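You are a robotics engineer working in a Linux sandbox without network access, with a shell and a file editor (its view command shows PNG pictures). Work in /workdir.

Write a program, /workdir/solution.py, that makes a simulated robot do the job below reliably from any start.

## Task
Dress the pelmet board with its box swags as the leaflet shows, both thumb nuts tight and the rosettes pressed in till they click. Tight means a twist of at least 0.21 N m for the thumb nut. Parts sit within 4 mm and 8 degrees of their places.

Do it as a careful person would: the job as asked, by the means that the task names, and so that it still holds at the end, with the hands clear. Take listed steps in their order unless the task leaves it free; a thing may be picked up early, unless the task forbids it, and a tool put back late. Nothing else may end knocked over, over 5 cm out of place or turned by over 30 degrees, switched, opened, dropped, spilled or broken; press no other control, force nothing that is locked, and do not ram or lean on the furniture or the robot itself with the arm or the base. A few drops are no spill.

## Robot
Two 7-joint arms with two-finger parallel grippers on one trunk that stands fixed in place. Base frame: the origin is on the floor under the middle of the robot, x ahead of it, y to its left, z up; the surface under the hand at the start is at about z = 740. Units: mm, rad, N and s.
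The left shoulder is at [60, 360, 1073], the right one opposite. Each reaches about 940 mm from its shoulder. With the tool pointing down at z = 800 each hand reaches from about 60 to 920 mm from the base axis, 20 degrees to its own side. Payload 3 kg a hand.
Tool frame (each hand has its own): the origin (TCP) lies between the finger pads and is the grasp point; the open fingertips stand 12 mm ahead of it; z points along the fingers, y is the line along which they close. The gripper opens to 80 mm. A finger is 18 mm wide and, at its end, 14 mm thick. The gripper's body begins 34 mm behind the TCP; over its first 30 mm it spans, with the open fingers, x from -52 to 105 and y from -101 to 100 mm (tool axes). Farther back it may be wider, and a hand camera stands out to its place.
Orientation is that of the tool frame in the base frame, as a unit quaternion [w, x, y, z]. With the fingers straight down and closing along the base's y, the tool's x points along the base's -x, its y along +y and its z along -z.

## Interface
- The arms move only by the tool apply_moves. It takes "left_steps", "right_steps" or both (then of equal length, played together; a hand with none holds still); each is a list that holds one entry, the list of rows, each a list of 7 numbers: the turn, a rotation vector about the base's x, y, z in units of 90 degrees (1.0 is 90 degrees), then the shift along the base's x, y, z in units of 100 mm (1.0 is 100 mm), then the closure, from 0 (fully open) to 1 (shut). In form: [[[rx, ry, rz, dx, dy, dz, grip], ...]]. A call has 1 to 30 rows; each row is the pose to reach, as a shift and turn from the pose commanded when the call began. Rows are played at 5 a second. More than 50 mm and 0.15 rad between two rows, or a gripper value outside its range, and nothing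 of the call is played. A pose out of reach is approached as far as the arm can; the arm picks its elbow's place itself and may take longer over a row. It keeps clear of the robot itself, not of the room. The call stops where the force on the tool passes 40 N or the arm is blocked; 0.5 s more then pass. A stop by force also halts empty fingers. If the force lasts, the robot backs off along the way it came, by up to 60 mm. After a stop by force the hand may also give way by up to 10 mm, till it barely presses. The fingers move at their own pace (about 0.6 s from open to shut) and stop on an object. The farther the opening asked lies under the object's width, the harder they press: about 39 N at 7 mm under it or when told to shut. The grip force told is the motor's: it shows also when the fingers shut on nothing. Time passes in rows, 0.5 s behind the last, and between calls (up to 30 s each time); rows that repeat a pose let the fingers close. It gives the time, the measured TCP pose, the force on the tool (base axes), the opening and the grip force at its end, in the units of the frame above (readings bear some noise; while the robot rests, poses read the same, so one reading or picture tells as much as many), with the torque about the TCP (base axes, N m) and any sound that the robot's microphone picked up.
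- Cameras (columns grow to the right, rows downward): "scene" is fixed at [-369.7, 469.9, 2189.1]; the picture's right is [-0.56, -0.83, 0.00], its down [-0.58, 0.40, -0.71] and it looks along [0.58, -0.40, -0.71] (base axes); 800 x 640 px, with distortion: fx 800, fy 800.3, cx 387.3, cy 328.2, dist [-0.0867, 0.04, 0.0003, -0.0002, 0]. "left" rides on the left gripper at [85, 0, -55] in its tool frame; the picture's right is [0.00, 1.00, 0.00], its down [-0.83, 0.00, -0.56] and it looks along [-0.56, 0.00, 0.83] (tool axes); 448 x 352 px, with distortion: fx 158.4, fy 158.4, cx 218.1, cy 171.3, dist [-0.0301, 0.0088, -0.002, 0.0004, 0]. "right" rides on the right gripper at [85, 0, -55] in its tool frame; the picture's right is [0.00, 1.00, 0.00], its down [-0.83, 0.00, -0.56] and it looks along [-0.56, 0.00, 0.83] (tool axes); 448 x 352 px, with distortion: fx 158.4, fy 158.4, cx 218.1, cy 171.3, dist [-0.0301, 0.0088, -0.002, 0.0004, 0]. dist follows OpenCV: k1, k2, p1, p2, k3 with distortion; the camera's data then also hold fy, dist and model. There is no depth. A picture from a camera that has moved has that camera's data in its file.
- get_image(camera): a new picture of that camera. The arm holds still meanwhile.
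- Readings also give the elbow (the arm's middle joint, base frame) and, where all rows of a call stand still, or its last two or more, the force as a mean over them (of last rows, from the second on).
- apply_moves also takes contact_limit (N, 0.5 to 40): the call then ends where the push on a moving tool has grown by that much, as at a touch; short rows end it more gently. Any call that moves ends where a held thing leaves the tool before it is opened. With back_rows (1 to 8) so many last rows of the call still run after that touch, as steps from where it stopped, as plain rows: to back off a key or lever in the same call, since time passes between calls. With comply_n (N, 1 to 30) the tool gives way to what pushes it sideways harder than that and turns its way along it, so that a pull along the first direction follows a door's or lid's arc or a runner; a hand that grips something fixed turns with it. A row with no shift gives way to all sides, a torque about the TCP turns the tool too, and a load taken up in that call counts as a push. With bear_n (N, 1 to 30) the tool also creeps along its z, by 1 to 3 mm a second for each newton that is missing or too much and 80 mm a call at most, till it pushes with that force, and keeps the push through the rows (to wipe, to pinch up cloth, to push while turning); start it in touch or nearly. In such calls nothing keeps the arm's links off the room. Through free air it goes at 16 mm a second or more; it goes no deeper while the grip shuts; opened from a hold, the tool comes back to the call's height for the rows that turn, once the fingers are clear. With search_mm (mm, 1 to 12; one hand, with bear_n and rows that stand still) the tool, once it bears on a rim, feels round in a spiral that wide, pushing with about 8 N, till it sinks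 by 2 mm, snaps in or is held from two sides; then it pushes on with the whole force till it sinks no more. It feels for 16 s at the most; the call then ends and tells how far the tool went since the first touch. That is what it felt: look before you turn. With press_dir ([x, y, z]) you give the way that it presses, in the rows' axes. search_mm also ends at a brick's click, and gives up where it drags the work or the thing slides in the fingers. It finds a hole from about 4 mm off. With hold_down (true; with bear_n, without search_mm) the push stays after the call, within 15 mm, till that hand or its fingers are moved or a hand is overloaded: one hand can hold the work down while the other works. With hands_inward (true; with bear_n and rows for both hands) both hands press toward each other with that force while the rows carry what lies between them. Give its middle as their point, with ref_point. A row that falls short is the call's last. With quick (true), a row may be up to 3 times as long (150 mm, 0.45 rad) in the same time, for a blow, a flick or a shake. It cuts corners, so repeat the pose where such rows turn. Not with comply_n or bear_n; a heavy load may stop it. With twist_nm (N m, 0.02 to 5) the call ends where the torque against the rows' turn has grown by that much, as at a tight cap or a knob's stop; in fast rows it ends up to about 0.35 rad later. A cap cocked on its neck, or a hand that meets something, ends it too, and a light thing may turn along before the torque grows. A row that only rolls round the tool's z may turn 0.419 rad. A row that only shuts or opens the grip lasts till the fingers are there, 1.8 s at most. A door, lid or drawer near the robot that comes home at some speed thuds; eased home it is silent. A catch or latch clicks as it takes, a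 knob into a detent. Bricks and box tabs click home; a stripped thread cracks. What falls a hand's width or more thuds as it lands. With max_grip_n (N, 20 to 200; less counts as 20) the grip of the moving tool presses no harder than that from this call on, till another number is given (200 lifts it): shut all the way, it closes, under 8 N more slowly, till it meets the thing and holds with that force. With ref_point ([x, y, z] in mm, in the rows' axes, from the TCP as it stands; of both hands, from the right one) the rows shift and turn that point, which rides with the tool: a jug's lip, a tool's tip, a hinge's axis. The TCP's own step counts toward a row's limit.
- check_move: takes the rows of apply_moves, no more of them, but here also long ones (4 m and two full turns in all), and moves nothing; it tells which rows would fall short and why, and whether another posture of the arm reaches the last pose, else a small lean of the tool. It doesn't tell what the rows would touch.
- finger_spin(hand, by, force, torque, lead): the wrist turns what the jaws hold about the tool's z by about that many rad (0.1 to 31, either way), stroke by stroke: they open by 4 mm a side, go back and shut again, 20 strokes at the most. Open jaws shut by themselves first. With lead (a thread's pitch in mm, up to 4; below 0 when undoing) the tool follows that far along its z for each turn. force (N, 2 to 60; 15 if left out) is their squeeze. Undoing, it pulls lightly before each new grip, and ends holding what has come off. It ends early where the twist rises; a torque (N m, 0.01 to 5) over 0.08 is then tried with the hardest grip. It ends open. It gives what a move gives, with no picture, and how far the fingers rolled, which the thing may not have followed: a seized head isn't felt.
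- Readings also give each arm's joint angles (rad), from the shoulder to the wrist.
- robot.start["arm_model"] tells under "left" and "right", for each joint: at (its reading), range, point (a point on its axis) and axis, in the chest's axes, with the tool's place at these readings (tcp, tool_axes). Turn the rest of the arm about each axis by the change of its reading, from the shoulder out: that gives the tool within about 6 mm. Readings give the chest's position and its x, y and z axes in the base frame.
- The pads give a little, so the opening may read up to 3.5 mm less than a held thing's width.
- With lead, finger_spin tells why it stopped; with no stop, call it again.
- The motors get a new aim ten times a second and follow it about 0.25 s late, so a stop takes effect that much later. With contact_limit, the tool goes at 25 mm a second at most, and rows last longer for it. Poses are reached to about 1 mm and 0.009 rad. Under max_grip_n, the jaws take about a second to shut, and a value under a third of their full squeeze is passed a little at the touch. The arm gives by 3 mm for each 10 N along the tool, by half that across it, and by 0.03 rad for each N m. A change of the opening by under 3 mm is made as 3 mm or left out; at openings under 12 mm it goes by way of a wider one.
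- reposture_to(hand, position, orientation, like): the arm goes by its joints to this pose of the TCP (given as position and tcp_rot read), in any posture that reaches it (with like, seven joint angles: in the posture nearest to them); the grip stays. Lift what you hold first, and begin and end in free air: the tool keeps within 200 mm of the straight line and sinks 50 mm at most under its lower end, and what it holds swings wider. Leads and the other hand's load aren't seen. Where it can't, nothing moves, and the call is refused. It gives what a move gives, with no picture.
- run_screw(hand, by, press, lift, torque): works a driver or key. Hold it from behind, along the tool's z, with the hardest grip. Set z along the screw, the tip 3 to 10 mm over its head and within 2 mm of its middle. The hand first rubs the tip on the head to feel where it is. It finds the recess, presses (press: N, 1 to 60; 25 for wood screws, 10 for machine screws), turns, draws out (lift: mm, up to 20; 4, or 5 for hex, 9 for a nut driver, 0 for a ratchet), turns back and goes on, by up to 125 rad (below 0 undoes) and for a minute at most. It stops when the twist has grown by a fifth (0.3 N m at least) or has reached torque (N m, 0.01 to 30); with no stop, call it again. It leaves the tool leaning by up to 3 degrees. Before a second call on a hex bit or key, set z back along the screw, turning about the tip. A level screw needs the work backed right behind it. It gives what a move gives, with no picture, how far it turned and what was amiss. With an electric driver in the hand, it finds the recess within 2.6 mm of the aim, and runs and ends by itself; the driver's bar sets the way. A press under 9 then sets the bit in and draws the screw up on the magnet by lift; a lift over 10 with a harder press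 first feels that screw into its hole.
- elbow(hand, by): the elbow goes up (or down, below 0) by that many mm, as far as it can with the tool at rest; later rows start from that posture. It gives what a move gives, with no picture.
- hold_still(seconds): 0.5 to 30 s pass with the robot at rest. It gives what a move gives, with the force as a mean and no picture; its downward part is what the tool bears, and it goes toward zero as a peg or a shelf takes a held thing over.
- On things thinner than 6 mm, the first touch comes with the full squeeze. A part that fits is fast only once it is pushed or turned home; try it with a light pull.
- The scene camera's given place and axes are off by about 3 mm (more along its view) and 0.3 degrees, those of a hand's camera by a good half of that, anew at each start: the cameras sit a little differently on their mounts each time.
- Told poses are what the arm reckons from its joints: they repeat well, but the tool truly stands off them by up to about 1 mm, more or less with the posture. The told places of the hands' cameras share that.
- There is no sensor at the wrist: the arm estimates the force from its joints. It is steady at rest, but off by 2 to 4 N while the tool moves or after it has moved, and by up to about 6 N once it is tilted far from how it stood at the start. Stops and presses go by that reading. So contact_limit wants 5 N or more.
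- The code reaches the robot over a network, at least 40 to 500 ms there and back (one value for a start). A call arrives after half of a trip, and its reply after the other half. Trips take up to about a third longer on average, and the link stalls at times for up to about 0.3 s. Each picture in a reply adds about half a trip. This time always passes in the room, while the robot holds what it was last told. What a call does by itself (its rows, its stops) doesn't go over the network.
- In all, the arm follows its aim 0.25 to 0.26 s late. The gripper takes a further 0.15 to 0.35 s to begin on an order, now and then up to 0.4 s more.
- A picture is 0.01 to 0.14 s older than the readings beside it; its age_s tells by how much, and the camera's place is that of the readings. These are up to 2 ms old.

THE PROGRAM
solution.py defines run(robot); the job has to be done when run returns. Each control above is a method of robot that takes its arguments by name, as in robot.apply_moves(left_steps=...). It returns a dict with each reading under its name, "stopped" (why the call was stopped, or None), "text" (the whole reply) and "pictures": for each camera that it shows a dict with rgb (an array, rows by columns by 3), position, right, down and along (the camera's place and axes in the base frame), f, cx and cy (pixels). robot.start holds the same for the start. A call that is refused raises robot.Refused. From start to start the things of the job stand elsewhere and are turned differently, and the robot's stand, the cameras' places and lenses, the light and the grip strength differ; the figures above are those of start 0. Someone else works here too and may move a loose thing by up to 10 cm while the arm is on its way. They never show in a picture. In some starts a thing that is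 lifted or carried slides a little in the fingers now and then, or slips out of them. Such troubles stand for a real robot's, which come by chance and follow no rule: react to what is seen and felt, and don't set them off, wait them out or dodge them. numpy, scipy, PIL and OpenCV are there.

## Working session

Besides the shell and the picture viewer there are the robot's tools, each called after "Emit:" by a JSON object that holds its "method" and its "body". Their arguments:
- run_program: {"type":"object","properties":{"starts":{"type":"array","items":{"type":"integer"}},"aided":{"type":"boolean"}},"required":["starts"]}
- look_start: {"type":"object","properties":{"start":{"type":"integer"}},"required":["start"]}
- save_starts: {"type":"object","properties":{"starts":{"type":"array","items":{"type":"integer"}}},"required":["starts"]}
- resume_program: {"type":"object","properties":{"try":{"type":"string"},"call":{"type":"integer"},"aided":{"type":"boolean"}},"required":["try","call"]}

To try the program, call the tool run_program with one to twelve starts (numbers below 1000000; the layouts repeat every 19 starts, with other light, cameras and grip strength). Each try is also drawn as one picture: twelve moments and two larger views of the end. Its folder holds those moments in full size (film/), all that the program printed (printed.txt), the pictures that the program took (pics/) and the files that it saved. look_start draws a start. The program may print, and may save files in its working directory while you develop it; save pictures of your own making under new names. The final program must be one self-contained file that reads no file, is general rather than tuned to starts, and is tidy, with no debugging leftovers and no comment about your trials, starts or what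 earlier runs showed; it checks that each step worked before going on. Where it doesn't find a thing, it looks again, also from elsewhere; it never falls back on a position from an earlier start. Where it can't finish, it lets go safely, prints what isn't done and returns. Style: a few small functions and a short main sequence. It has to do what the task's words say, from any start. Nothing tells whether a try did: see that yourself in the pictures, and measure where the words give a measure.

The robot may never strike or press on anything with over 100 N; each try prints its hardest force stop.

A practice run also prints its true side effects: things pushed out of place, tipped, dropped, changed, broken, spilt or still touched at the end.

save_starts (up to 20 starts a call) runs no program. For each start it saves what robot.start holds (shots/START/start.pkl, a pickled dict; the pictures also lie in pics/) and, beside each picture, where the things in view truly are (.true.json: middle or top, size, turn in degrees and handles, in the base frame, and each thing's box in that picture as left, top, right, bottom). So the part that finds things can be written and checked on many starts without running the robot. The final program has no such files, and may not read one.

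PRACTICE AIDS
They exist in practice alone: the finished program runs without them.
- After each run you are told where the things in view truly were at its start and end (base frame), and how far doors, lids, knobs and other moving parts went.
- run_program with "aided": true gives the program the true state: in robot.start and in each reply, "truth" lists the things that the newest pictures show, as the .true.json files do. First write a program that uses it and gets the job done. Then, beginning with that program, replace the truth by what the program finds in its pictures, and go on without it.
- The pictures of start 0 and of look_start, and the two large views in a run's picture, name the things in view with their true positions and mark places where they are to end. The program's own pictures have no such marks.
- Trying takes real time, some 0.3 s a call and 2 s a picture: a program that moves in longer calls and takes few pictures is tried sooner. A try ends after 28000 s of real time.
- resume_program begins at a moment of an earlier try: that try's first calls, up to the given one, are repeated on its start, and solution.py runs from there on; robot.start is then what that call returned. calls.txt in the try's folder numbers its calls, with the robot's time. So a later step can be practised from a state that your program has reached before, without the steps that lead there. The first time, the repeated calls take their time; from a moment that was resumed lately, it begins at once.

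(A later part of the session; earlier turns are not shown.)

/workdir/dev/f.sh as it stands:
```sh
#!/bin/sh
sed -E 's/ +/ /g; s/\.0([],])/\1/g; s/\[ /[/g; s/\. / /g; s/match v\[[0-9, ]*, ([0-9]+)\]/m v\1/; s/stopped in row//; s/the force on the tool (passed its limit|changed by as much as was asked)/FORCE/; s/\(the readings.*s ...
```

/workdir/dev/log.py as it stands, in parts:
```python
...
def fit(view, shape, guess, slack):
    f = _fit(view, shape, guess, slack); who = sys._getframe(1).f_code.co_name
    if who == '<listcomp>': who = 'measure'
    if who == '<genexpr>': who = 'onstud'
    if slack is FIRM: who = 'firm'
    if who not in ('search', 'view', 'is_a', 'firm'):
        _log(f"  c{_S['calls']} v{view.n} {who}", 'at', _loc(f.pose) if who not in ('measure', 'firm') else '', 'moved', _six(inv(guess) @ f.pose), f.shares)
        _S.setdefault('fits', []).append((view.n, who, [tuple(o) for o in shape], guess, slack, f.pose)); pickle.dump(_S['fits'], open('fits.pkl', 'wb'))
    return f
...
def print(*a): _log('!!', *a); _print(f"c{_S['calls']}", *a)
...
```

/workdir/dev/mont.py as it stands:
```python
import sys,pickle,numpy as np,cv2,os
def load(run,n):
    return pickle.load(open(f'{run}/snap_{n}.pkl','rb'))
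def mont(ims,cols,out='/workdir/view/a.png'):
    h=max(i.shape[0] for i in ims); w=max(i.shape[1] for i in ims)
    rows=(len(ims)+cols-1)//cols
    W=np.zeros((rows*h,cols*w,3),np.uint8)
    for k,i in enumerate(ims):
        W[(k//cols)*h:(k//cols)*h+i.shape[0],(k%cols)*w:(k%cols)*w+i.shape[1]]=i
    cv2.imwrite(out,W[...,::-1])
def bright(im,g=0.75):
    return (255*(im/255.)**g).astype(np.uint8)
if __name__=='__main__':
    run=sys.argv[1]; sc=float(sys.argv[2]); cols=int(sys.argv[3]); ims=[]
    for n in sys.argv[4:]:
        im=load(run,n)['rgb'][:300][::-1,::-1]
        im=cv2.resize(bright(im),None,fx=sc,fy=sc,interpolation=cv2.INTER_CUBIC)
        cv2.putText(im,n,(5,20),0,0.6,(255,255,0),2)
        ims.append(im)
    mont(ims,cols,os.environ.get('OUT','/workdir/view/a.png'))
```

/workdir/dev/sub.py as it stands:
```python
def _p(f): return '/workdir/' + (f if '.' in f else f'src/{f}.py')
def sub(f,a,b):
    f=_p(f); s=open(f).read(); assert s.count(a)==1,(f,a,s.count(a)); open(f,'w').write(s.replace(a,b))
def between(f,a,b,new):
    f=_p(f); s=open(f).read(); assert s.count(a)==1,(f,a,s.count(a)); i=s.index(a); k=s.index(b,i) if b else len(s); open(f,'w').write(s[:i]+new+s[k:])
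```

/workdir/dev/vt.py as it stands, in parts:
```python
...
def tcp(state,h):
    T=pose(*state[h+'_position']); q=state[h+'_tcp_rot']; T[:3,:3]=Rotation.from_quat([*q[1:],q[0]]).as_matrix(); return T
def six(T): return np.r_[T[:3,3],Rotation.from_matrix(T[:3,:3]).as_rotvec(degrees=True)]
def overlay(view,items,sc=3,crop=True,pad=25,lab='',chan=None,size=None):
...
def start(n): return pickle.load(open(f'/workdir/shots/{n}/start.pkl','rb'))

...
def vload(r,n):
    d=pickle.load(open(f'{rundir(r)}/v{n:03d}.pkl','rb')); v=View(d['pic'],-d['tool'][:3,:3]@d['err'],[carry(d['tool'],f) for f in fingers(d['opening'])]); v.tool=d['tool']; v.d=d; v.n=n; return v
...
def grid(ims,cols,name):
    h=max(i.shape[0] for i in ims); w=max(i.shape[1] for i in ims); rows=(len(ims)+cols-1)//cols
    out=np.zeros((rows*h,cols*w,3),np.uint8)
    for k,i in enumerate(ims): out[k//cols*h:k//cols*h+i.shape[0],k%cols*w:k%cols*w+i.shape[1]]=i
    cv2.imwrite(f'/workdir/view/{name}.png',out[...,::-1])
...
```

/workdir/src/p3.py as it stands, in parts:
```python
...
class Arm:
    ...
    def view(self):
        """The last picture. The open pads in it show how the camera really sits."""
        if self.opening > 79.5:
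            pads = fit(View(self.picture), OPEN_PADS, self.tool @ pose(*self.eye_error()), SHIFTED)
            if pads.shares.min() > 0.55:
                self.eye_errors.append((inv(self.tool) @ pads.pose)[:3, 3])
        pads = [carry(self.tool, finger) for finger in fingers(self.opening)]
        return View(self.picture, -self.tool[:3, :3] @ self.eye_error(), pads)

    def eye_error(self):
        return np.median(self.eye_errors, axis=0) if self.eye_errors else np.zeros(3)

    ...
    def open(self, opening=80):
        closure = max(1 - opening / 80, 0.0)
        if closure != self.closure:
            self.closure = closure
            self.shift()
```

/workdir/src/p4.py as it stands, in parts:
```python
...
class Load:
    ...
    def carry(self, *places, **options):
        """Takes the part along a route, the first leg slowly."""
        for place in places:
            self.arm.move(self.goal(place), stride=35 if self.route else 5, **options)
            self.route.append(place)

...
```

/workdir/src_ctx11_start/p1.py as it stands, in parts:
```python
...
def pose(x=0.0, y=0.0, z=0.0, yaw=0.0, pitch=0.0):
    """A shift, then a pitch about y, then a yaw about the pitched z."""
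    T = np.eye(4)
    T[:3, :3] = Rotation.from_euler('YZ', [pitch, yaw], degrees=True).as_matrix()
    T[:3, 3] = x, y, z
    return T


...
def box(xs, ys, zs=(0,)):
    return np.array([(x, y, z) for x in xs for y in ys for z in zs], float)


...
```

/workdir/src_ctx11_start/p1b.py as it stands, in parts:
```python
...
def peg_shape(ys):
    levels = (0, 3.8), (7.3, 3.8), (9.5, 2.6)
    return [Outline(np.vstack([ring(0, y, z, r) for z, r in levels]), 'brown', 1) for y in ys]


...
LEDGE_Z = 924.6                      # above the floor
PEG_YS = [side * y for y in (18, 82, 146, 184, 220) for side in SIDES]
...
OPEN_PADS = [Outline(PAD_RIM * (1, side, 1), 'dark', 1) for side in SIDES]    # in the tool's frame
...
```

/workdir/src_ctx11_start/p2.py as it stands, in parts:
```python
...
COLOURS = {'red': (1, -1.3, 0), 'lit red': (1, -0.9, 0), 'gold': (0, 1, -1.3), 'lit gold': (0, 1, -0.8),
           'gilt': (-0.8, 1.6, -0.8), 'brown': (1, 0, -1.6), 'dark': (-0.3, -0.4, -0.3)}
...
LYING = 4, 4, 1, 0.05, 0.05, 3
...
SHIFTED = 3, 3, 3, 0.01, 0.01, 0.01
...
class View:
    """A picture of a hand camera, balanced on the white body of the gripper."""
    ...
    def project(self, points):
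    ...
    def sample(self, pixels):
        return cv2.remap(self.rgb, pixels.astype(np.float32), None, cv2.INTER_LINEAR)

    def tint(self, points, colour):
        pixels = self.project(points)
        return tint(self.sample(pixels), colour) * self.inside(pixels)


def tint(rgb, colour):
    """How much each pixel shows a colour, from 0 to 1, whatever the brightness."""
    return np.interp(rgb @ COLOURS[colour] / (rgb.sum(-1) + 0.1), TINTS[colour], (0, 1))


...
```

```bash
cd /workdir; echo "--224"; head -24 runs/057_start224/log.txt | dev/f.sh 170; echo "--221"; sed -n 1,30p runs/057_start221/log.txt | dev/f.sh 170
```

```text
--224
== survey [] call 0
 c0 v1 search [370.9 -581.1 -46.8] [0.9] | [353.4 -597.6 -46.8] [0.9] | [337.4 -612.4 -46.8] [0.8]
 c3 v3 search [410.9 -635.8 -46.4] [0.1 0.2 0.2 0.2 0.3 0.8 0.2 1 0 1 ] | [421 -557.8 -45.6] [0.4 0.3 0.3 0.4 0.4 0.5 0.2 0.2 0.4 0.2] | [365.8 -673.2 -46.1] [0.4 0.5 0.6
 c5 v4 search [463.4 -581.8 -45.3] [1 0.2 1 0.2 0.2 0.2 0 0.2 0.7 1 ] | [343.7 -700.5 -45 ] [0.4 0 1 0.4 0 0.2 1 0.3 0.2 0.5] | [485.8 -559 -45.5] [0.2 0.5 0.2 1 0 0.1 0.
 c5 v2 search [463 -492.7 -46.2] [0.8] | [483.1 -473.1 -46.2] [0.7] | [503.9 -452.8 -46 ] [0.7]
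 c7 v5 search [482.5 -561.5 -46.3] [0.1 0.3 0.4 0.9 0 0.4 0.4 1 0.3 0.3] | [556 -494.3 -46.7] [0.2 0.5 0.3 0.1 0 0.2 0.4 0.9 0.2 1 ] | [409 -633.4 -46.5] [0.3 0.5 0.2 1 0
 c9 v6 search [528.5 -516.3 -45.5] [0.1 0.2 0.2 1 0.3 1 0 1 0.3 0 ] | [410 -637.9 -46.7] [0.2 0.3 0.1 0.8 0.1 1 0 0.9 0.1 0.4] | [482.3 -564 -45.6] [0.1 0.3 0.3 1 0.1 0.1
 c11 v7 search [649.6 -455.9 19.5] [0.4] | [646.9 -428.9 30.3] [0.3] | [749.1 -394.9 47.1] [0.2]
 q c12 travel [-0.98 -0.7 1 2 0.45 1.56 0.32] [496.5 -213 1206.5]
 q c13 travel [-0.78 -0.88 0.46 2.3 0.36 1.66 0.34] [379.9 -367.8 1235.1]
 c16 v8 search [366.4 -581 -46.8] [1.] | [384.3 -564.3 -46.8] [0.9] | [345.5 -600.6 -46.8] [0.9]
 c18 v9 search [419.9 -625.8 -44.2] [0.1 0.5 0.3 0.3 1 0.5 1 0.4 0.8 0.2] | [457.2 -582 -43.9] [0.2 0.2 0.2 1 0.2 0.3 0.5 0 0.1 0.2] | [381.7 -593.8 -45.2] [0.4 0.3 0.3 0
 c20 v10 search [343.3 -700.9 -45 ] [0.4 0 1 0.4 0.2 0.2 1 0.3 0.3 0.5] | [485.4 -559 -45.5] [0.3 0.4 0.3 1 0.2 0.1 0.3 1 0.5 0.1] | [424.1 -631.3 -42.4] [0.2 0.2 0.3 0.1
 c24 v11 search [-62.8 852.7 -45.5] [0.4] | [-42.5 872.4 -45.6] [0.4] | [-22.2 892.2 -45.3] [0.4]
 c28 v12 search [373.7 -579.5 -46.9] [1.] | [389.7 -564.7 -46.9] [1.] | [410.3 -545.4 -46.9] [1.]
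 drift [-1.01 0.95 -0.18 -0.03 -0.11 0.1 ]
 c30 v13 search [412.1 -633.9 -46.5] [0.2 0.1 0.6 0.3 0.5 1 0.2 1 0.1 0.9] | [486.3 -558.5 -46.5] [0.4 0.2 0.5 1 0 0.4 0.3 0.8 0.2 0.5] | [365.9 -674.7 -45.6] [0.5 1 0.3 
 c32 v14 search [411.9 -633.7 -46.1] [0.1 0.2 0.4 0.5 0.4 1 0.2 1 0.2 1 ] | [366.7 -678.3 -45.1] [0.4 1 0.2 0.6 0.2 0.5 0.1 0.1 1 0.7] | [485.7 -559.1 -45.5] [0.2 0.5 0.2
 c36 v15 search [-199.7 680.9 37.2] [0.1] | [-184.1 703.6 45 ] [0.1] | [-164.6 726.8 54 ] [0.1]
!! the board is not to be seen; 5 more tries
 c36 v16 search [371.9 -574.8 -46.8] [0.9] | [350.6 -594.9 -46.8] [0.8] | [389 -558.9 -46.9] [0.8]
 c39 v18 search [411 -633.7 -46.2] [0.1 0.1 0.3 0.3 0.5 1 0.2 1 0.4 1 ] | [528.2 -509.4 -44.4] [0.2 0.3 0 1 0.4 1 0 1 0 0.1] | [345.9 -630.1 -45 ] [0.3 0.6 0.3 0.4 0.5 0.
 c41 v19 search [414.3 -638.6 -47.3] [0.3 0.2 0.2 0.3 0.3 1 0 1 0.1 1 ] | [485.3 -559.4 -45.5] [0.3 0.4 0.3 1 0.1 0.3 0.4 1 0.4 0 ] | [463 -582.7 -45.3] [1 0.2 0.8 0.2 0 
 c41 v17 search [-199.7 680.9 37.2] [0.1] | [-184.1 703.6 45 ] [0.1] | [-194.7 895.2 -62.8] [0.1]
--221
== survey [] call 0
 c0 v1 search [689.4 -139.5 -3.5] [1.] | [688.1 -160.2 -3.6] [0.9] | [691.1 -114.8 -3.5] [0.9]
 c3 v3 search [736.7 -149.2 -0 ] [1 1 1 1 1 1 1 1 1 1.] | [736.8 -213.5 -0 ] [0.1 1 1 1 1 0.3 0 0.2 0 0 ] | [737 15 0.] [0.4 1 0 1 0 1 0 0.8 0 0 ]
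 c6 v4 survey at [-0.44 -1.06 -0.39 0 0 -0 ] moved [-0.44 -1.06 -0.39 0 0 -0 ] [1 1 1 1 1 1 0.88 0 0.83 0 ]
 board [736.23 -150.27 925.15 0.04 0 -0.01] eye [array([-1.34, 0.91, 1.75]), array([0.74, -1.83, 1.25])]
== free_strip [] call 6
 c9 v5 search [-46.8 9.9 -3.5] [1 0.8 1 0.4 0.4] | [-49.2 -26.8 -3.5] [0.8 0.1 0 0 0.2] | [-44.5 49.1 -3.4] [0.8 0 0.1 0.1 0 ]
 c11 v6 search [-181.8 138.6 -0 ] [1 1.] | [-185.6 -112 0 ] [1 1.] | [-103.9 -157.8 0 ] [0.2 0.5]
 c14 v7 home_in at [-180.07 138.18 -170.95 -0 -0 0 ] moved [1.77 -0.41 0.07 -0 -0 0 ] [0.05 0 ]
 c18 v8 home_in at [-181.44 139 -171.01 0 0 0 ] moved [0.4 0.41 0.01 0 0 0 ] [0.05 0 ]
!! the thumb nut is not where it was; 5 more tries
 c21 v9 search [-47 9.9 -3.5] [1 1 1 0.3 0.4] | [-44.5 48.9 -3.5] [0.8 0 0.1 0.2 0 ] | [-49.2 -27.2 -3.5] [0.8 0 0 0 0.1]
 c23 v10 search [-176.3 192.6 -0 ] [1 1.] | [-185.7 -112.2 0 ] [1 1.] | [-87.4 91.8 -0 ] [0.2 0.3]
 c27 v11 home_in at [-176.05 190.85 -170.86 0 0 0.1 ] moved [0.3 -1.77 0.1 0 0 0.1 ] [1 1.]
 c28 t72 l open/apply_ [-175.67 192.94 -123.5 0.07 0 0.36] F [-2.8, -0.2, 0.5] o 46.9 
 c29 t75 l move/apply_ [-177.37 189.91 -164.2 0.99 -1.37 1.16] F [-4.6, 0, 0.9] o 46.9 row 11 (left hand): touch 
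!!  11 (left hand): FORCE; 4 more tries
 c33 v12 search [-46.9 9.7 -3.5] [1 0.8 1 0.4 0.4] | [-44.5 48 -3.5] [0.8 0 0 0.2 0 ] | [-49.1 -27.3 -3.5] [0.8 0 0 0 0.1]
 c35 v13 search [-176 192.6 -0 ] [1 1.] | [-185.5 -112.3 0 ] [1 1.] | [-101.2 -132.1 0 ] [0.3 0.3]
 c39 v14 home_in at [-176.09 190.79 -170.92 -0 0 0.1 ] moved [-0.04 -1.86 0.04 -0 0 0.1 ] [1 1.]
 c40 t108 l move/apply_ [-177.17 189.82 -157.8 1.1 -1.15 0.82] F [-6.2, -2.1, 3] o 46.9 row 10 (left hand): touch 
!!  10 (left hand): FORCE; 3 more tries
 c44 v15 search [-46.9 9.6 -3.5] [1 0.8 1 0.4 0.4] | [-49.3 -27.5 -3.5] [0.8 0.1 0 0 0.2] | [-44.6 48.5 -3.5] [0.8 0 0 0.1 0 ]
 c46 v16 search [-176.7 192.8 -0 ] [1 1.] | [-185.9 -112.1 0.1] [1 1.] | [-69.8 148.1 0 ] [0.2 0.4]
 c50 v17 home_in at [-176.09 190.76 -170.86 0 0 0.09] moved [0.58 -2.03 0.11 0 0 0.09] [1 1.]
 c51 t141 l move/apply_ [-176.77 191.22 -154.6 0.99 -0.8 0.7 ] F [-3.5, -1.3, 0.6] o 46.9 row 10 (left hand): touch 
!!  10 (left hand): FORCE; 2 more tries
 c55 v18 search [-46.9 9.8 -3.5] [1 0.6 1 0.4 0.4] | [-49.3 -27.3 -3.5] [0.8 0.1 0 0 0.2] | [-44.7 47.9 -3.5] [0.8 0 0.1 0.1 0 ]
 c57 v19 search [-176.6 192.9 -0 ] [1 1.] | [-185.8 -112 0.1] [1 1.] | [-103.7 -152.9 0 ] [0.5 0.4]
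 c61 v20 home_in at [-176.19 190.82 -170.91 0 0 0.1 ] moved [0.38 -2.1 0.06 0 0 0.1 ] [1 1.]
```

```bash
cd /workdir && echo "--216"; grep -n "left the tool" -B6 -A14 runs/057_start216/log.txt | sed -n 24,60p | dev/f.sh 170; grep -n "passed its" runs/057_start216/log.txt | dev/f.sh 200; echo "--222"; grep -n "left the tool" -B3 -A16 runs/057_start222/log.txt | tail -24 | dev/f.sh 170
```

```text
--216
115-== set_nut [-1] call 241
116- c242 t457 r open/apply_ [14.16 -60.12 69.92 0.13 -0.13 89.97] F [-1.1, 0.4, 0.7] o 79.8 
117- c245 v49 search [-196.1 140.5 0 ] [0.9 1 ] | [-196.1 -109.6 0 ] [0.8 1 ] | [-83.8 -158.1 0 ] [0.1 0.4]
118- c248 v50 home_in at [-195.17 -109.03 -170.95 0 0 0.13] moved [0.97 0.6 -0.06 0 0 0.13] [1 1.]
119- c249 t476 r open/apply_ [-195.79 -108.86 -123.49 0.12 -0.11 -0.17] F [-1.6, 1.6, 1.3] o 46.7 
120- c251 t481 r open/apply_ [-195.69 -109.46 -169.19 -0.34 -0 0.18] F [-1.3, 0.4, 1.1] o 28.7 
121: c253 t485 r move/apply_ [-150.84 -59.63 -139.78 -0.22 -0 0.18] F [-0.9, 0.7, -0.3] o 0.0 row 3 (right hand): the held thing left the tool 
122:!!  3 (right hand): the held thing left the tool; 5 more tries
123- c254 t486 r open/apply_ [-150.84 -59.73 -139.68 -0.22 -0 0.18] F [-0.9, 0.8, -0.3] o 38.0 
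124- c255 t488 r open/apply_ [-150.84 -59.73 -139.68 -0.22 -0 0.18] F [-0.9, 0.9, -0.4] o 80.0 
125- c258 v51 search [-196.1 140.5 0 ] [0.8 1 ] | [-141.3 -36.8 -0 ] [0.5 0 ] | [-78.1 -137 -0 ] [0.1 0.4]
126- c260 v52 search [-196.5 140.7 -0 ] [1 1.] | [-140.8 -37.2 0 ] [0.6 0 ] | [-139.5 350 0 ] [0.5 0 ]
127- c262 v53 search [-196.5 140.8 -0 ] [1 1.] | [-141.5 -35.2 -0 ] [0.5 0 ] | [-138.7 -413 0 ] [0.2 0.2]
128- c264 v54 search [-196.3 140.9 0 ] [0.8 1 ] | [-141.9 -36.5 -0 ] [0.6 0 ] | [-25.7 -242.2 -0 ] [0.2 0.3]
129- c266 t504 l open/apply_ [-341.24 710.07 257.7 0.12 0.11 0.18] F [-1.8, -0.4, 1.3] o 80.0 
130- c268 v55 search [-145 342.7 -0 ] [0.5 0.2] | [59.1 691.6 0 ] [0.1 0.4] | [98.4 452.5 -0 ] [0.3 0 ]
131- c271 v56 search [87.5 -399.8 0 ] [0.7 0 ] | [28.3 -396.7 0 ] [0.5 0.2] | [87.6 -499.3 -0 ] [0.6 0 ]
132- c274 v57 search [-141.9 425.1 -0.1] [0.5 0 ] | [-119.4 353.1 -0 ] [0.5 0 ] | [-121.5 447 -0 ] [0.3 0 ]
133- c277 v58 search [100.6 -511.8 -0 ] [0.7 0 ] | [40.5 -409.6 -0 ] [0.6 0.1] | [49 -516.1 -0 ] [0.6 0 ]
134- c280 v59 search [-152.2 301.6 -0 ] [0.5 0 ] | [-146.8 344.6 -0 ] [0.4 0 ] | [87.1 302.6 0 ] [0.2 0.1]
135- c283 v60 search [80.2 -373.1 -0 ] [0.5 0 ] | [23.6 -477.4 -0 ] [0.4 0.1] | [30.2 -372.2 0 ] [0.5 0 ]
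136- c286 v61 home_in at [-196.01 141.2 -171.08 0 0 0.12] moved [0.3 0.34 -0.23 0 0 0.12] [1 1.]
91: c201 t375 r sink/apply_ [-12.54 -197.55 32 4.22 -4.2 89.98] F [-5.6, 1.8, 4.6] o 49.0 row 8 (right hand): FORCE at 41 N  
--222
56- c123 v23 search [-140.9 -384.1 -0 ] [0.8 1 1 ] | [-141 -360.3 -1.9] [0.6 0.3 0 ] | [-134.9 -249 0.6] [0.5 0 0.3]
57- c126 v24 home_in at [-139.65 -384.34 -43.67 0 -0 -0.17] moved [1.26 -0.29 0.53 0 -0 -0.16] [0.9 1 1 ]
--
120- c271 v50 home_in at [-195.79 -105.88 -170.46 0 0 -0.01] moved [1.62 0.41 0.41 0 0 -0.01] [1 0.9]
121- c272 t568 r open/apply_ [-197.39 -106.22 -123.37 0 0.11 0.4 ] F [0.4, -2.6, 0.8] o 46.5 
122- c274 t573 r open/apply_ [-195.79 -106.22 -167.77 0.23 -0.34 -0.18] F [0, -2.3, 2.1] o 29.0 
123: c278 t581 r move/apply_ [-58.35 -85.93 75.33 0 -0 0.4 ] F [-0.7, -1.5, 0.9] o 0.0 thud row 4 (right hand): the held thing left the tool 
124:!!  4 (right hand): the held thing left the tool; 5 more tries
125- c279 t583 r open/apply_ [-58.55 -86.03 74.83 0 -0.12 0.4 ] F [-0.6, -1.4, 1.1] o 38.1 thud, thud 
126- c280 t584 r open/apply_ [-58.55 -86.03 74.83 0 -0.12 0.4 ] F [-0.5, -1.5, 1.1] o 79.4 
127- c284 v51 search [-196.5 144.9 0 ] [1 1.] | [-82.4 -136.4 0 ] [0 0.4] | [-112 -136.2 -0 ] [0 0.4]
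128- c287 v52 search [-197 144 0.] [1 1.] | [-78.9 160.5 -0 ] [0.2 0.4] | [-120.7 390.5 -0 ] [0.2 0.3]
129- c290 v53 search [-196.7 145.9 -0 ] [1 1.] | [-142.8 -409.9 0 ] [0 0.4] | [-139.6 -348.5 0 ] [0.5 0 ]
130- c293 v54 search [-196.9 145.1 0 ] [1 1.] | [-25 244.8 -0 ] [0.2 0.3] | [-24.5 -242 -0 ] [0.2 0.2]
131- c295 t607 l open/apply_ [-338.89 710.04 259.68 -0.11 -0 -0.18] F [-1.1, 0.4, 0.4] o 80.1 
132- c297 v55 search [-143.1 343.9 -0 ] [0.5 0.2] | [104.1 385.9 0 ] [0.2 0.2] | [78.4 455.3 -0 ] [0.4 0 ]
133- c300 v56 search [87.4 -498.6 -0 ] [0.6 0 ] | [30.9 -499.7 0 ] [0.4 0.1] | [29.4 -395.4 0 ] [0.4 0 ]
134- c303 v57 search [150.3 436.5 -0 ] [0.4 0.2] | [149.9 327.8 -0 ] [0.3 0.2] | [-117 451 -0.] [0.3 0 ]
135- c306 v58 search [47.1 -516.1 -0 ] [0.6 0 ] | [40.6 -408.3 -0 ] [0.6 0 ] | [38.6 -486.4 -0 ] [0.4 0.1]
136- c309 v59 search [-149.7 301.6 -0 ] [0.6 0 ] | [90.4 369.8 0 ] [0.3 0.2] | [-142.2 345.3 -0 ] [0.5 0 ]
137- c312 v60 search [83.5 -369.7 -0 ] [0.5 0.2] | [27.8 -370.3 -0 ] [0.5 0 ] | [25.5 -476.4 -0 ] [0.4 0 ]
138- c315 v61 home_in at [-195.38 143.87 -170.43 0 0 -0.04] moved [1.52 -1.21 0.41 0 0 -0.04] [1 0.95]
139- c316 t662 r open/apply_ [-196.92 144.78 -123.86 0.23 -0.34 -0.18] F [-0.7, -1.7, 1.8] o 46.5 
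140- c318 t667 r open/apply_ [-195.72 143.99 -168.06 -0.11 0.11 -0.18] F [-0.3, -3.1, 1.4] o 27.3 
```

```bash
cd /workdir/dev && python3 -c "
from vt import *
def raw(r,n,sc=2,box=None):
    v=vload(r,n); im=(np.clip(v.rgb/1.7,0,1)**0.8*255).astype(np.uint8)[:290][::-1,::-1]
    if box: im=im[box[1]:box[3],box[0]:box[2]]
    im=cv2.resize(im,None,fx=sc,fy=sc,interpolation=cv2.INTER_CUBIC).copy(); cv2.putText(im,f'{r} v{n}',(4,14),0,0.45,(255,255,0),1); return im
grid([raw('057_start224',3,1.7),raw('057_start224',4,1.7),raw('057_start216',51,1.7),raw('057_start222',51,1.7)],2,'a')
"; cat >> vt.py <<'EOF'
def raw(r,n,sc=1.7,box=None):
    v=vload(r,n); im=(np.clip(v.rgb/1.7,0,1)**0.8*255).astype(np.uint8)[:290][::-1,::-1]
    if box: im=im[box[1]:box[3],box[0]:box[2]]
    im=cv2.resize(im,None,fx=sc,fy=sc,interpolation=cv2.INTER_CUBIC).copy(); cv2.putText(im,f'{r} v{n}',(4,14),0,0.45,(255,255,0),1); return im
EOF
cd ..; grep -n "out of reach" -B8 -A3 runs/057_start222/log.txt | dev/f.sh 170;  sed -n 84,100p runs/057_start216/log.txt | dev/f.sh 170
```

```text
156- c347 v66 search [-79.8 -136.6 0 ] [0 0.4] | [-118.1 137.8 0 ] [0.1 0.3] | [-81 153.9 0 ] [0.4 0 ]
157- c350 v67 search [-79.9 160.3 -0 ] [0.1 0.4] | [-140 350.6 0 ] [0.5 0 ] | [-120.6 389.3 -0 ] [0.2 0.2]
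158- c353 v68 search [-143.1 -409.4 0 ] [0 0.5] | [-118.9 -138.1 -0 ] [0 0.4] | [-81.5 -159.2 0 ] [0 0.4]
159- c356 v69 search [-25.7 -243.1 -0 ] [0.3 0.4] | [-25.4 244.6 -0 ] [0.3 0.2] | [-79.4 154.5 -0 ] [0.3 0 ]
160- c359 v70 search [-143 341.7 -0 ] [0.5 0.2] | [77.3 455.5 -0 ] [0.4 0.1] | [102.3 390.3 0 ] [0.3 0 ]
161- drift [1.19 -0.4 -0.22 -0.02 -0.01 0.04]
162- c362 v71 search [29.2 -394.5 -0 ] [0.5 0.2] | [87 -498.9 -0 ] [0.5 0 ] | [87.2 -398.5 0 ] [0.5 0 ]
163- c365 v72 search [-111.9 361.9 -0 ] [0.5 1 ] | [-111.1 455.6 -0 ] [0.4 0.9] | [-140.1 426.6 -0 ] [0.5 0 ]
164:!! the thumb nut lies out of reach; 5 more tries
165- c369 v73 search [-80.2 -136.2 0 ] [0.1 0.4] | [-80.3 137.7 -0 ] [0 0.4] | [-117.3 -136.4 0 ] [0 0.4]
166- c372 v74 search [-79 160.2 -0 ] [0.2 0.4] | [-140.3 350.7 -0 ] [0.4 0 ] | [-119 139.2 0 ] [0 0.4]
167- c375 v75 search [-143.1 -409.3 0 ] [0 0.5] | [-80.5 -138.6 -0 ] [0.2 0.4] | [-139.9 -348.8 0 ] [0.5 0 ]
 c176 v36 search [9 -309.5 -0 ] [0.8 1 1 ] | [-117.4 -258.7 1.1] [0.5 0 0 ] | [-11.6 -324.6 -41.6] [0.4 0 0 ]
 c179 v37 home_in at [10.72 -309.36 -8.09 0 -0 0.12] moved [1.7 0.13 0.2 0 -0 0.17] [1 1 1.]
 c180 t345 r open/apply_ [-4.77 -309.61 42.19 0 -0.13 90.13] F [-1, 1, 2.4] o 67.6 
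 c182 t350 r open/apply_ [-3.47 -309.5 -3.71 0 -0.13 90.13] F [-1.3, 1, 0.6] o 49.3 
 c188 v38 measure at moved [3.12 0.19 1.35 -0.05 -0.36 0.04] [0.29 0.15 0.3 ]
 c188 v38 measure at moved [4.46 0.2 0.96 -0.25 -0.94 0.14] [0.43 0.9 0.1 ]
 c188 v38 locate at [0.56 0.1 0.19 -0 -0 0 ] moved [0.56 0.1 0.19 -0 -0 0 ] [0.92 1 ]
 c201 t375 r sink/apply_ [-12.54 -197.55 32 4.22 -4.2 89.98] F [-5.6, 1.8, 4.6] o 49.0 row 8 (right hand): FORCE at 41 N  
 c202 t386 r bear/apply_ [-14.41 -202.36 21.1 3.6 -4.99 92 ] F [-0.8, 1.4, 0.8] o 49.0 row 9 (right hand): it sank and bears again, or is held from two sides 
 c203 v39 measure at moved [-2.33 0.14 1.84 -0.2 1.25 0.2 ] [0.49 1 1 ]
 c206 v40 measure at moved [-1.21 -0.31 1.04 0.06 -0.75 -0.06] [0.74 1 1 ]
 c206 v40 locate at [0.46 -0.04 0.29 -0 0 0 ] moved [0.46 -0.04 0.29 -0 0 0 ] [0.83 1 ]
 c210 t397 r sink/apply_ [-13.33 -199.96 32 4.48 -5.22 90.52] F [-2, 1.1, 0.1] o 49.0 row 8 (right hand): touch 
 c211 t402 r bear/apply_ [-14.62 -201.36 20.6 2.94 -4.45 89.18] F [-1.2, -0.1, 0.9] o 49.0 row 9 (right hand): it sank and bears again, or is held from two sides 
 c212 v41 measure at moved [-2.07 -0.27 1.93 0.19 -1.16 -0.57] [0.75 1 0.95]
 c213 t404 r open/apply_ [-14.62 -201.36 20.6 2.94 -4.45 89.18] F [-1.4, 0.5, 1] o 59.2 
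 c215 v42 check_placed at [-0.04 -200.9 11.43 -0.03 -0.07 -0.5 ] moved [-0.52 1.14 0.14 -0.03 -0.07 -0.5 ] [0.87 1 1 ]
```

View /workdir/view/a.png

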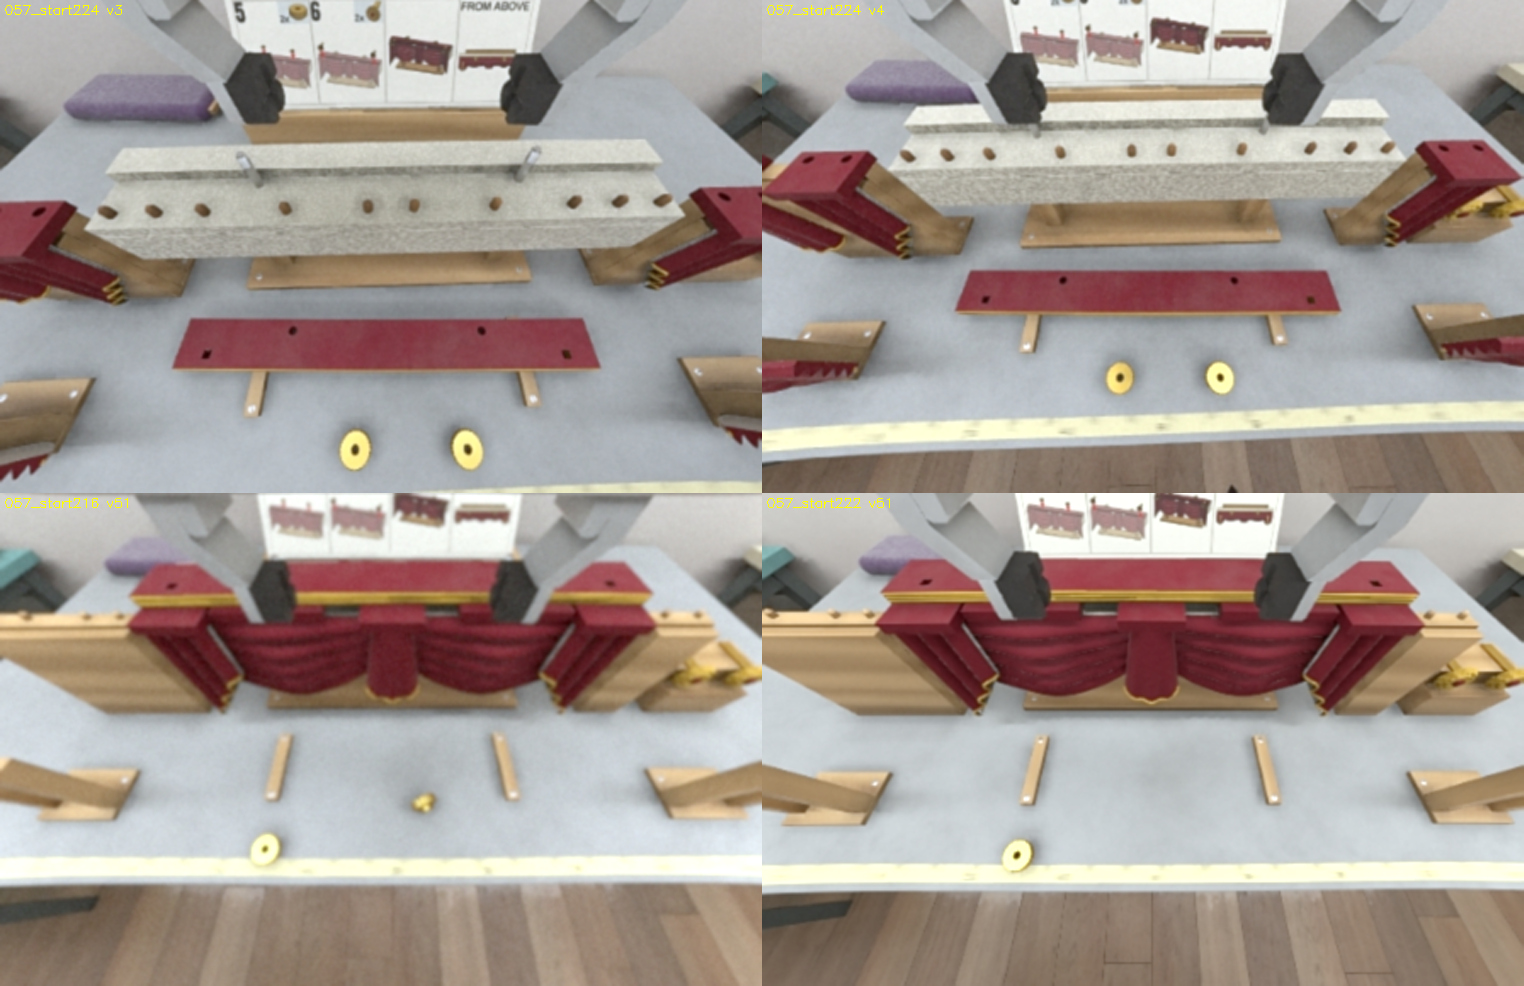

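```bash
cd /workdir/dev && cat > t14.py <<'EOF'
from vt import *
r='057_start224'
near=pose(370.9,-581.1,LEDGE_Z,yaw=-46.8)
ims=[]
for n in (3,4):
    v=vload(r,n)
    t=tint(v.rgb,'brown'); ims.append(cv2.resize(np.repeat((t*255).astype(np.uint8)[:290][::-1,::-1,None],3,2),None,fx=1.7,fy=1.7))
    true=pose(yaw=-45)@pose(736.9,-150.3,924.6)
    f=fit(v,peg_shape(PEG_YS),true,LYING); print(six(f.pose),f.shares)
    px=v.project(carry(f.pose,[(0,18,5),(0,50,0),(-13,50,-30)])); c=v.sample(px[None])[0]; print(c, c@COLOURS['brown']/(c.sum(-1)+.1))
for r2 in ('057_start212','057_start213'):
    v=vload(r2,3); t=tint(v.rgb,'brown'); ims.append(cv2.resize(np.repeat((t*255).astype(np.uint8)[:290][::-1,::-1,None],3,2),None,fx=1.7,fy=1.7))
    px=v.project(carry(pose(736.9,-150.3,924.6),[(0,18,5),(0,50,0),(-13,50,-30)])); c=v.sample(px[None])[0]; print(c, c@COLOURS['brown']/(c.sum(-1)+.1))
grid(ims,2,'a')
EOF
python3 t14.py
```

```text
[ 410.26 -625.07  930.55    0.01   -0.    -45.19] [1. 1. 1. 1. 1. 1. 1. 1. 1. 1.]
[[0.59 0.43 0.29]
 [1.12 1.11 1.  ]
 [0.96 0.93 0.86]] [ 0.09 -0.15 -0.15]
[ 410.34 -625.14  930.55    0.     -0.    -45.21] [1. 1. 1. 1. 1. 1. 1. 1. 1. 1.]
[[0.74 0.55 0.38]
 [1.47 1.47 1.37]
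 [1.01 0.99 0.91]] [ 0.07 -0.16 -0.14]
[[0.55 0.4  0.26]
 [1.11 1.1  0.99]
 [0.89 0.86 0.79]] [ 0.1  -0.14 -0.14]
[[0.53 0.39 0.27]
 [1.11 1.1  1.  ]
 [0.93 0.91 0.83]] [ 0.08 -0.15 -0.14]
```

View /workdir/view/a.png

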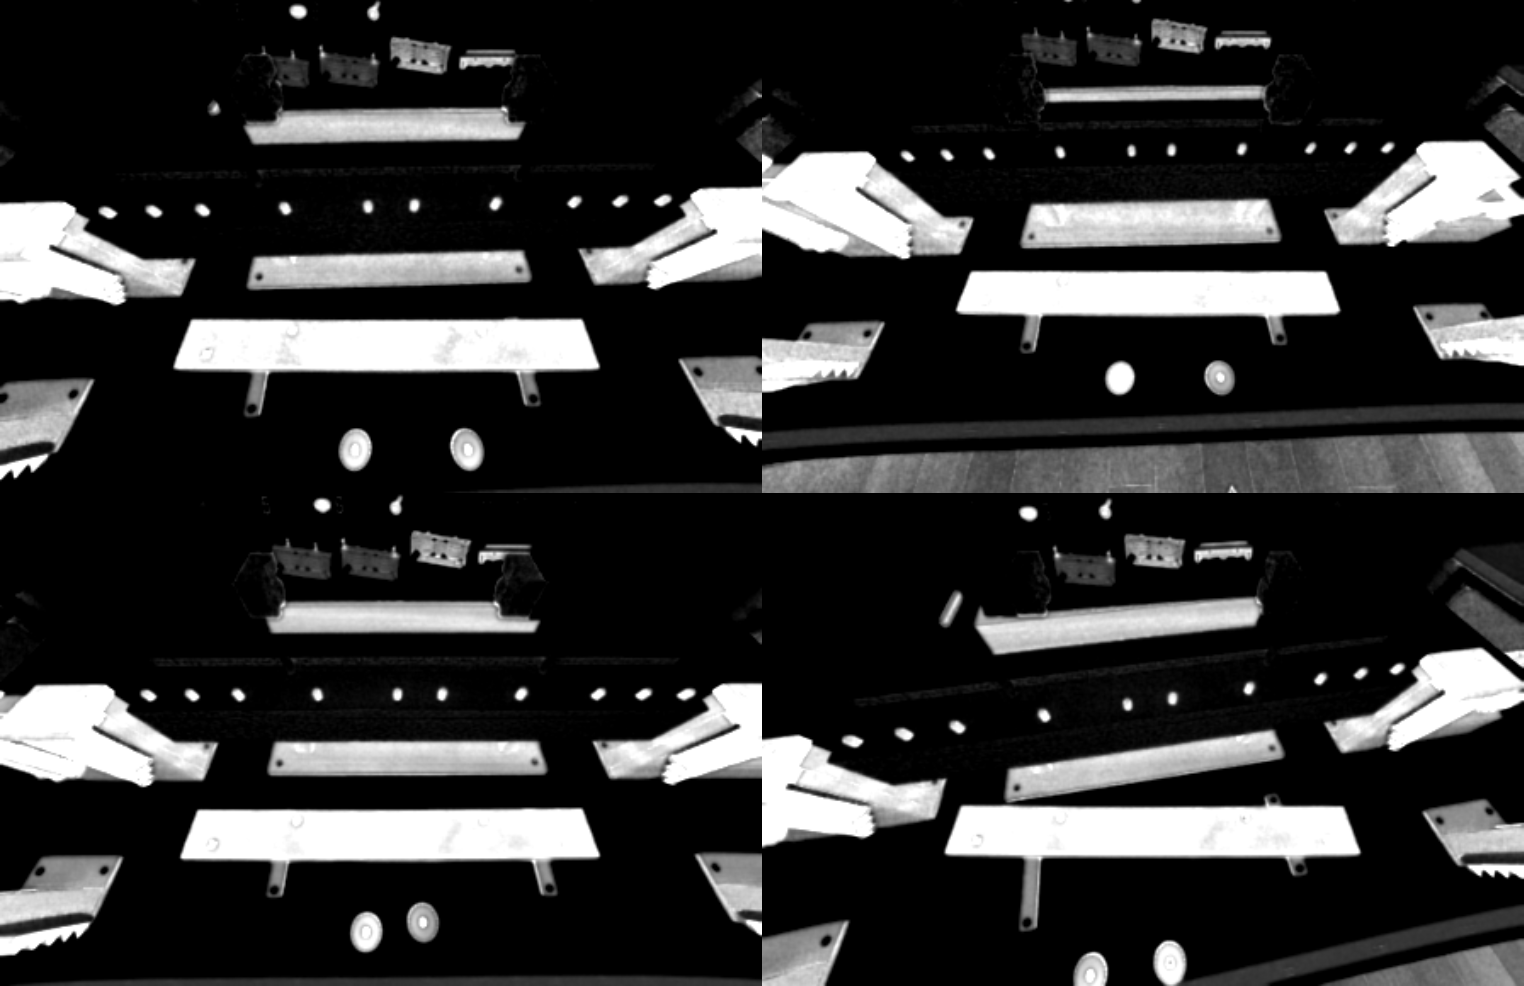

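```bash
cd /workdir/dev && cat > t15.py <<'EOF'
from vt import *
for r in ('057_start224','057_start212','057_start213','057_start221'):
  for n in (1,2,3,4,5):
    v=vload(r,n); d=v.d
    p=fit(View(d['pic']),OPEN_PADS,d['tool'],SHIFTED)
    print(r,n,d['hand'],d['err'],(inv(d['tool'])@p.pose)[:3,3],p.shares,d['pic']['f'],d['pic']['fy'],d['pic']['cx'],d['pic']['cy'],d['opening'])
ims=[]
for r in ('057_start224','057_start212'):
    v=vload(r,3); d=v.d; V=View(d['pic']); p=fit(V,OPEN_PADS,d['tool'],SHIFTED)
    ims.append(overlay(V,[(OPEN_PADS,p.pose)],size=(1300,400)))
grid(ims,1,'a')
EOF
python3 t15.py
```

```text
057_start224 1 right [0. 0. 0.] [-0.42  0.44 -1.49] [0.44 0.21] 158.4 158.4 218.1 171.3 80.1
057_start224 2 left [ 0.24 -0.79 -2.4 ] [ 0.24 -0.79 -2.4 ] [0.81 0.92] 158.4 158.4 218.1 171.3 80.1
057_start224 3 right [0. 0. 0.] [-0.46  0.15 -1.5 ] [0.44 0.12] 158.4 158.4 218.1 171.3 80.1
057_start224 4 right [0. 0. 0.] [-1.15  0.67 -0.74] [0.5  0.17] 158.4 158.4 218.1 171.3 80.1
057_start224 5 right [0. 0. 0.] [ 0.93 -0.39 -2.55] [0.38 0.15] 158.4 158.4 218.1 171.3 80.1
057_start212 1 right [ 2.26  0.26 -2.46] [ 2.26  0.26 -2.46] [0.77 0.77] 158.4 158.4 218.1 171.3 80.0
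057_start212 2 left [-3.33 -0.69  4.23] [-3.33 -0.69  4.23] [0.83 0.87] 158.4 158.4 218.1 171.3 80.0
057_start212 3 right [ 2.26  0.26 -2.46] [ 2.17  0.25 -2.43] [0.81 0.85] 158.4 158.4 218.1 171.3 80.0
057_start212 4 right [ 2.26  0.26 -2.46] [ 2.26  0.28 -2.48] [0.77 0.81] 158.4 158.4 218.1 171.3 80.0
057_start212 5 right [ 2.29  0.27 -2.46] [ 2.33  0.26 -2.44] [0.77 0.85] 158.4 158.4 218.1 171.3 80.0
057_start213 1 right [ 0.14 -1.05 -1.85] [ 0.14 -1.05 -1.85] [0.84 0.84] 158.4 158.4 218.1 171.3 80.0
057_start213 2 left [-3.39 -1.04  3.61] [-3.39 -1.04  3.61] [0.83 0.83] 158.4 158.4 218.1 171.3 80.0
057_start213 3 right [ 0.17 -1.07 -1.87] [ 0.12 -1.05 -1.86] [0.84 0.84] 158.4 158.4 218.1 171.3 80.0
057_start213 4 right [ 0.2  -1.05 -1.89] [ 0.21 -1.03 -1.87] [0.72 0.88] 158.4 158.4 218.1 171.3 80.0
057_start213 5 right [ 0.21 -1.07 -1.89] [ 0.19 -1.08 -1.86] [0.88 0.88] 158.4 158.4 218.1 171.3 80.0
057_start221 1 right [-1.27  0.91  1.74] [-1.27  0.91  1.74] [0.88 0.92] 158.4 158.4 218.1 171.3 80.1
057_start221 2 left [ 0.74 -1.83  1.25] [ 0.74 -1.83  1.25] [0.83 0.83] 158.4 158.4 218.1 171.3 80.1
057_start221 3 right [-1.33  0.88  1.74] [-1.36  0.83  1.71] [0.83 0.92] 158.4 158.4 218.1 171.3 80.1
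057_start221 4 right [-1.34  0.91  1.75] [-1.31  0.94  1.74] [0.79 0.92] 158.4 158.4 218.1 171.3 80.1
057_start221 5 right [-1.33  0.91  1.76] [-1.28  0.89  1.8 ] [0.83 0.88] 158.4 158.4 218.1 171.3 80.1
```

View /workdir/view/a.png

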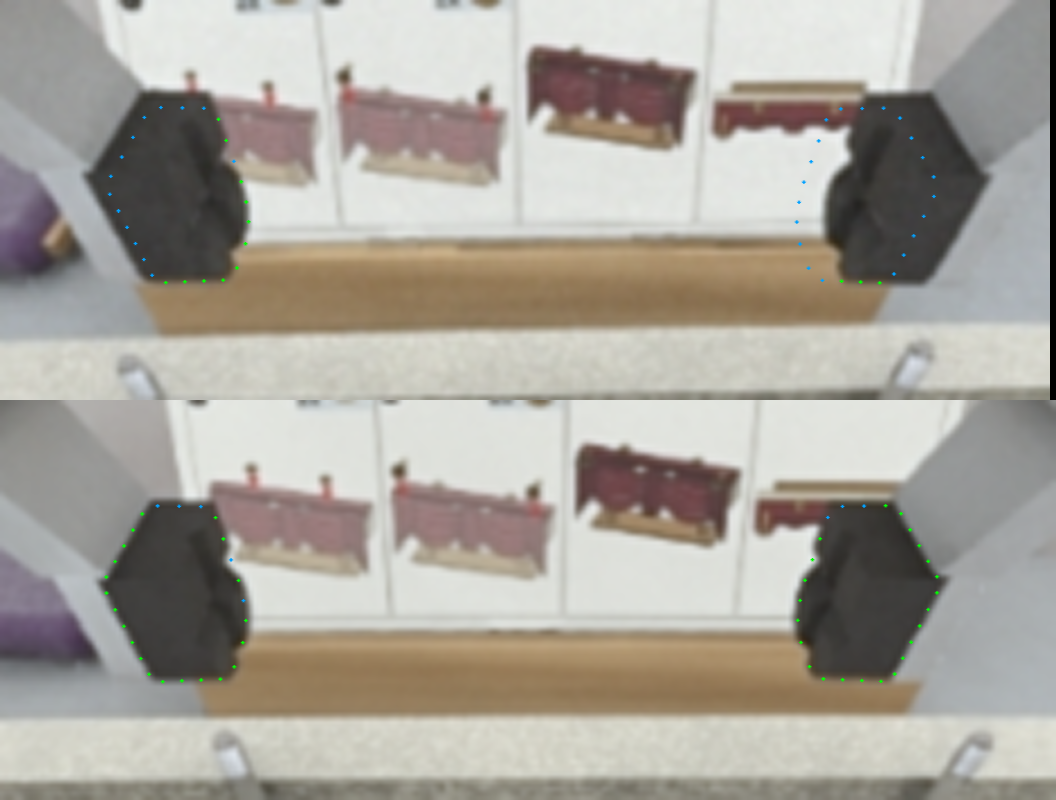

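```bash
cd /workdir && python3 - <<'EOF'
import sys; sys.path.insert(0,'dev')
from sub import sub
sub('p3', """            pads = fit(View(self.picture), OPEN_PADS, self.tool @ pose(*self.eye_error()), SHIFTED)
""", """            plain, along = View(self.picture), np.array(self.picture['along'])
            guesses = [pose(*depth * along) @ self.tool @ pose(*self.eye_error()) for depth in (0, -6, 6, -12, 12)]
            pads = max((fit(plain, OPEN_PADS, guess, SHIFTED) for guess in guesses), key=lambda found: found.shares.sum())
""")
sub('p3', "            guesses = [pose(*depth", "            seeds = [pose(*depth")
sub('p3', "for guess in guesses), key", "for seed in seeds), key")
sub('p3', "fit(plain, OPEN_PADS, guess, SHIFTED)", "fit(plain, OPEN_PADS, seed, SHIFTED)")
sub('dev/log.py', "    if who == '<genexpr>': who = 'onstud'\n", "    if who == '<genexpr>': who = 'view' if shape is OPEN_PADS else 'onstud'\n")
EOF
cd dev && cat > t16.py <<'EOF'
from vt import *
import time
def cal(pic,tool):
    plain,along=View(pic),np.array(pic['along']); fs=[fit(plain,OPEN_PADS,pose(*d*along)@tool,SHIFTED) for d in (0,-6,6,-12,12)]
    p=max(fs,key=lambda f:f.shares.sum()); e=(inv(tool)@p.pose)[:3,3]
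    return np.r_[e,p.shares.min(),norm(e-(inv(tool)@fs[0].pose)[:3,3]),fs[0].shares.min()]
for n in (1,3,4): d=vload('057_start224',n).d; t=time.time(); print(cal(d['pic'],d['tool']),time.time()-t)
R=np.array([cal(s['pictures'][h],tcp(s,h)) for f in glob.glob('/workdir/shots/*/start.pkl') for s in [pickle.load(open(f,'rb'))] for h in ('left','right')])
print(len(R),R.std(0),abs(R).max(0),R[:,3].min(),np.percentile(R[:,4],[50,90,100]))
EOF
python3 t16.py
```

```text
[ 5.26 -1.65 -6.09  0.71  7.6   0.21] 0.06839513778686523
[ 5.2  -1.6  -6.14  0.68  7.53  0.12] 0.06412076950073242
[ 4.92 -1.52 -5.89  0.64  8.26  0.17] 0.058527231216430664
118 [1.35 1.09 1.81 0.08 0.15 0.08] [3.28 3.14 4.31 0.96 0.73 0.96] 0.6 [0.   0.23 0.73]
```

```bash
cd /workdir && sed -i 's/if pads.shares.min() > 0.55:/if pads.shares.min() > 0.45:/' src/p3.py; cd dev && cat > t17.py <<'EOF'
from vt import *
r='057_start216'
ims=[]
for n in (51,52,53,54):
    v=vload(r,n); px=v.project([[590,-189,754]])[0].astype(int)
    im=(np.clip(v.rgb/1.7,0,1)**0.8*255).astype(np.uint8)[px[1]-16:px[1]+16,px[0]-16:px[0]+16][::-1,::-1]
    ims.append(cv2.resize(im,None,fx=10,fy=10,interpolation=cv2.INTER_CUBIC))
grid(ims,4,'a')
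EOF
python3 t17.py; grep -h "TRUTH thumb" ../runs/05[2-5]*/log.txt | awk '{gsub(/[][]/," "); print $4,$5,$6,$8}' | awk '$3<800 && $4>3' | sort -k4 -n | uniq | head -30; grep -h "DROP thumb" ../runs/05[2-5]*/log.txt | wc -l
```

```text
587. -195. 747. 180.
652. -194. 747. 180.
34
```

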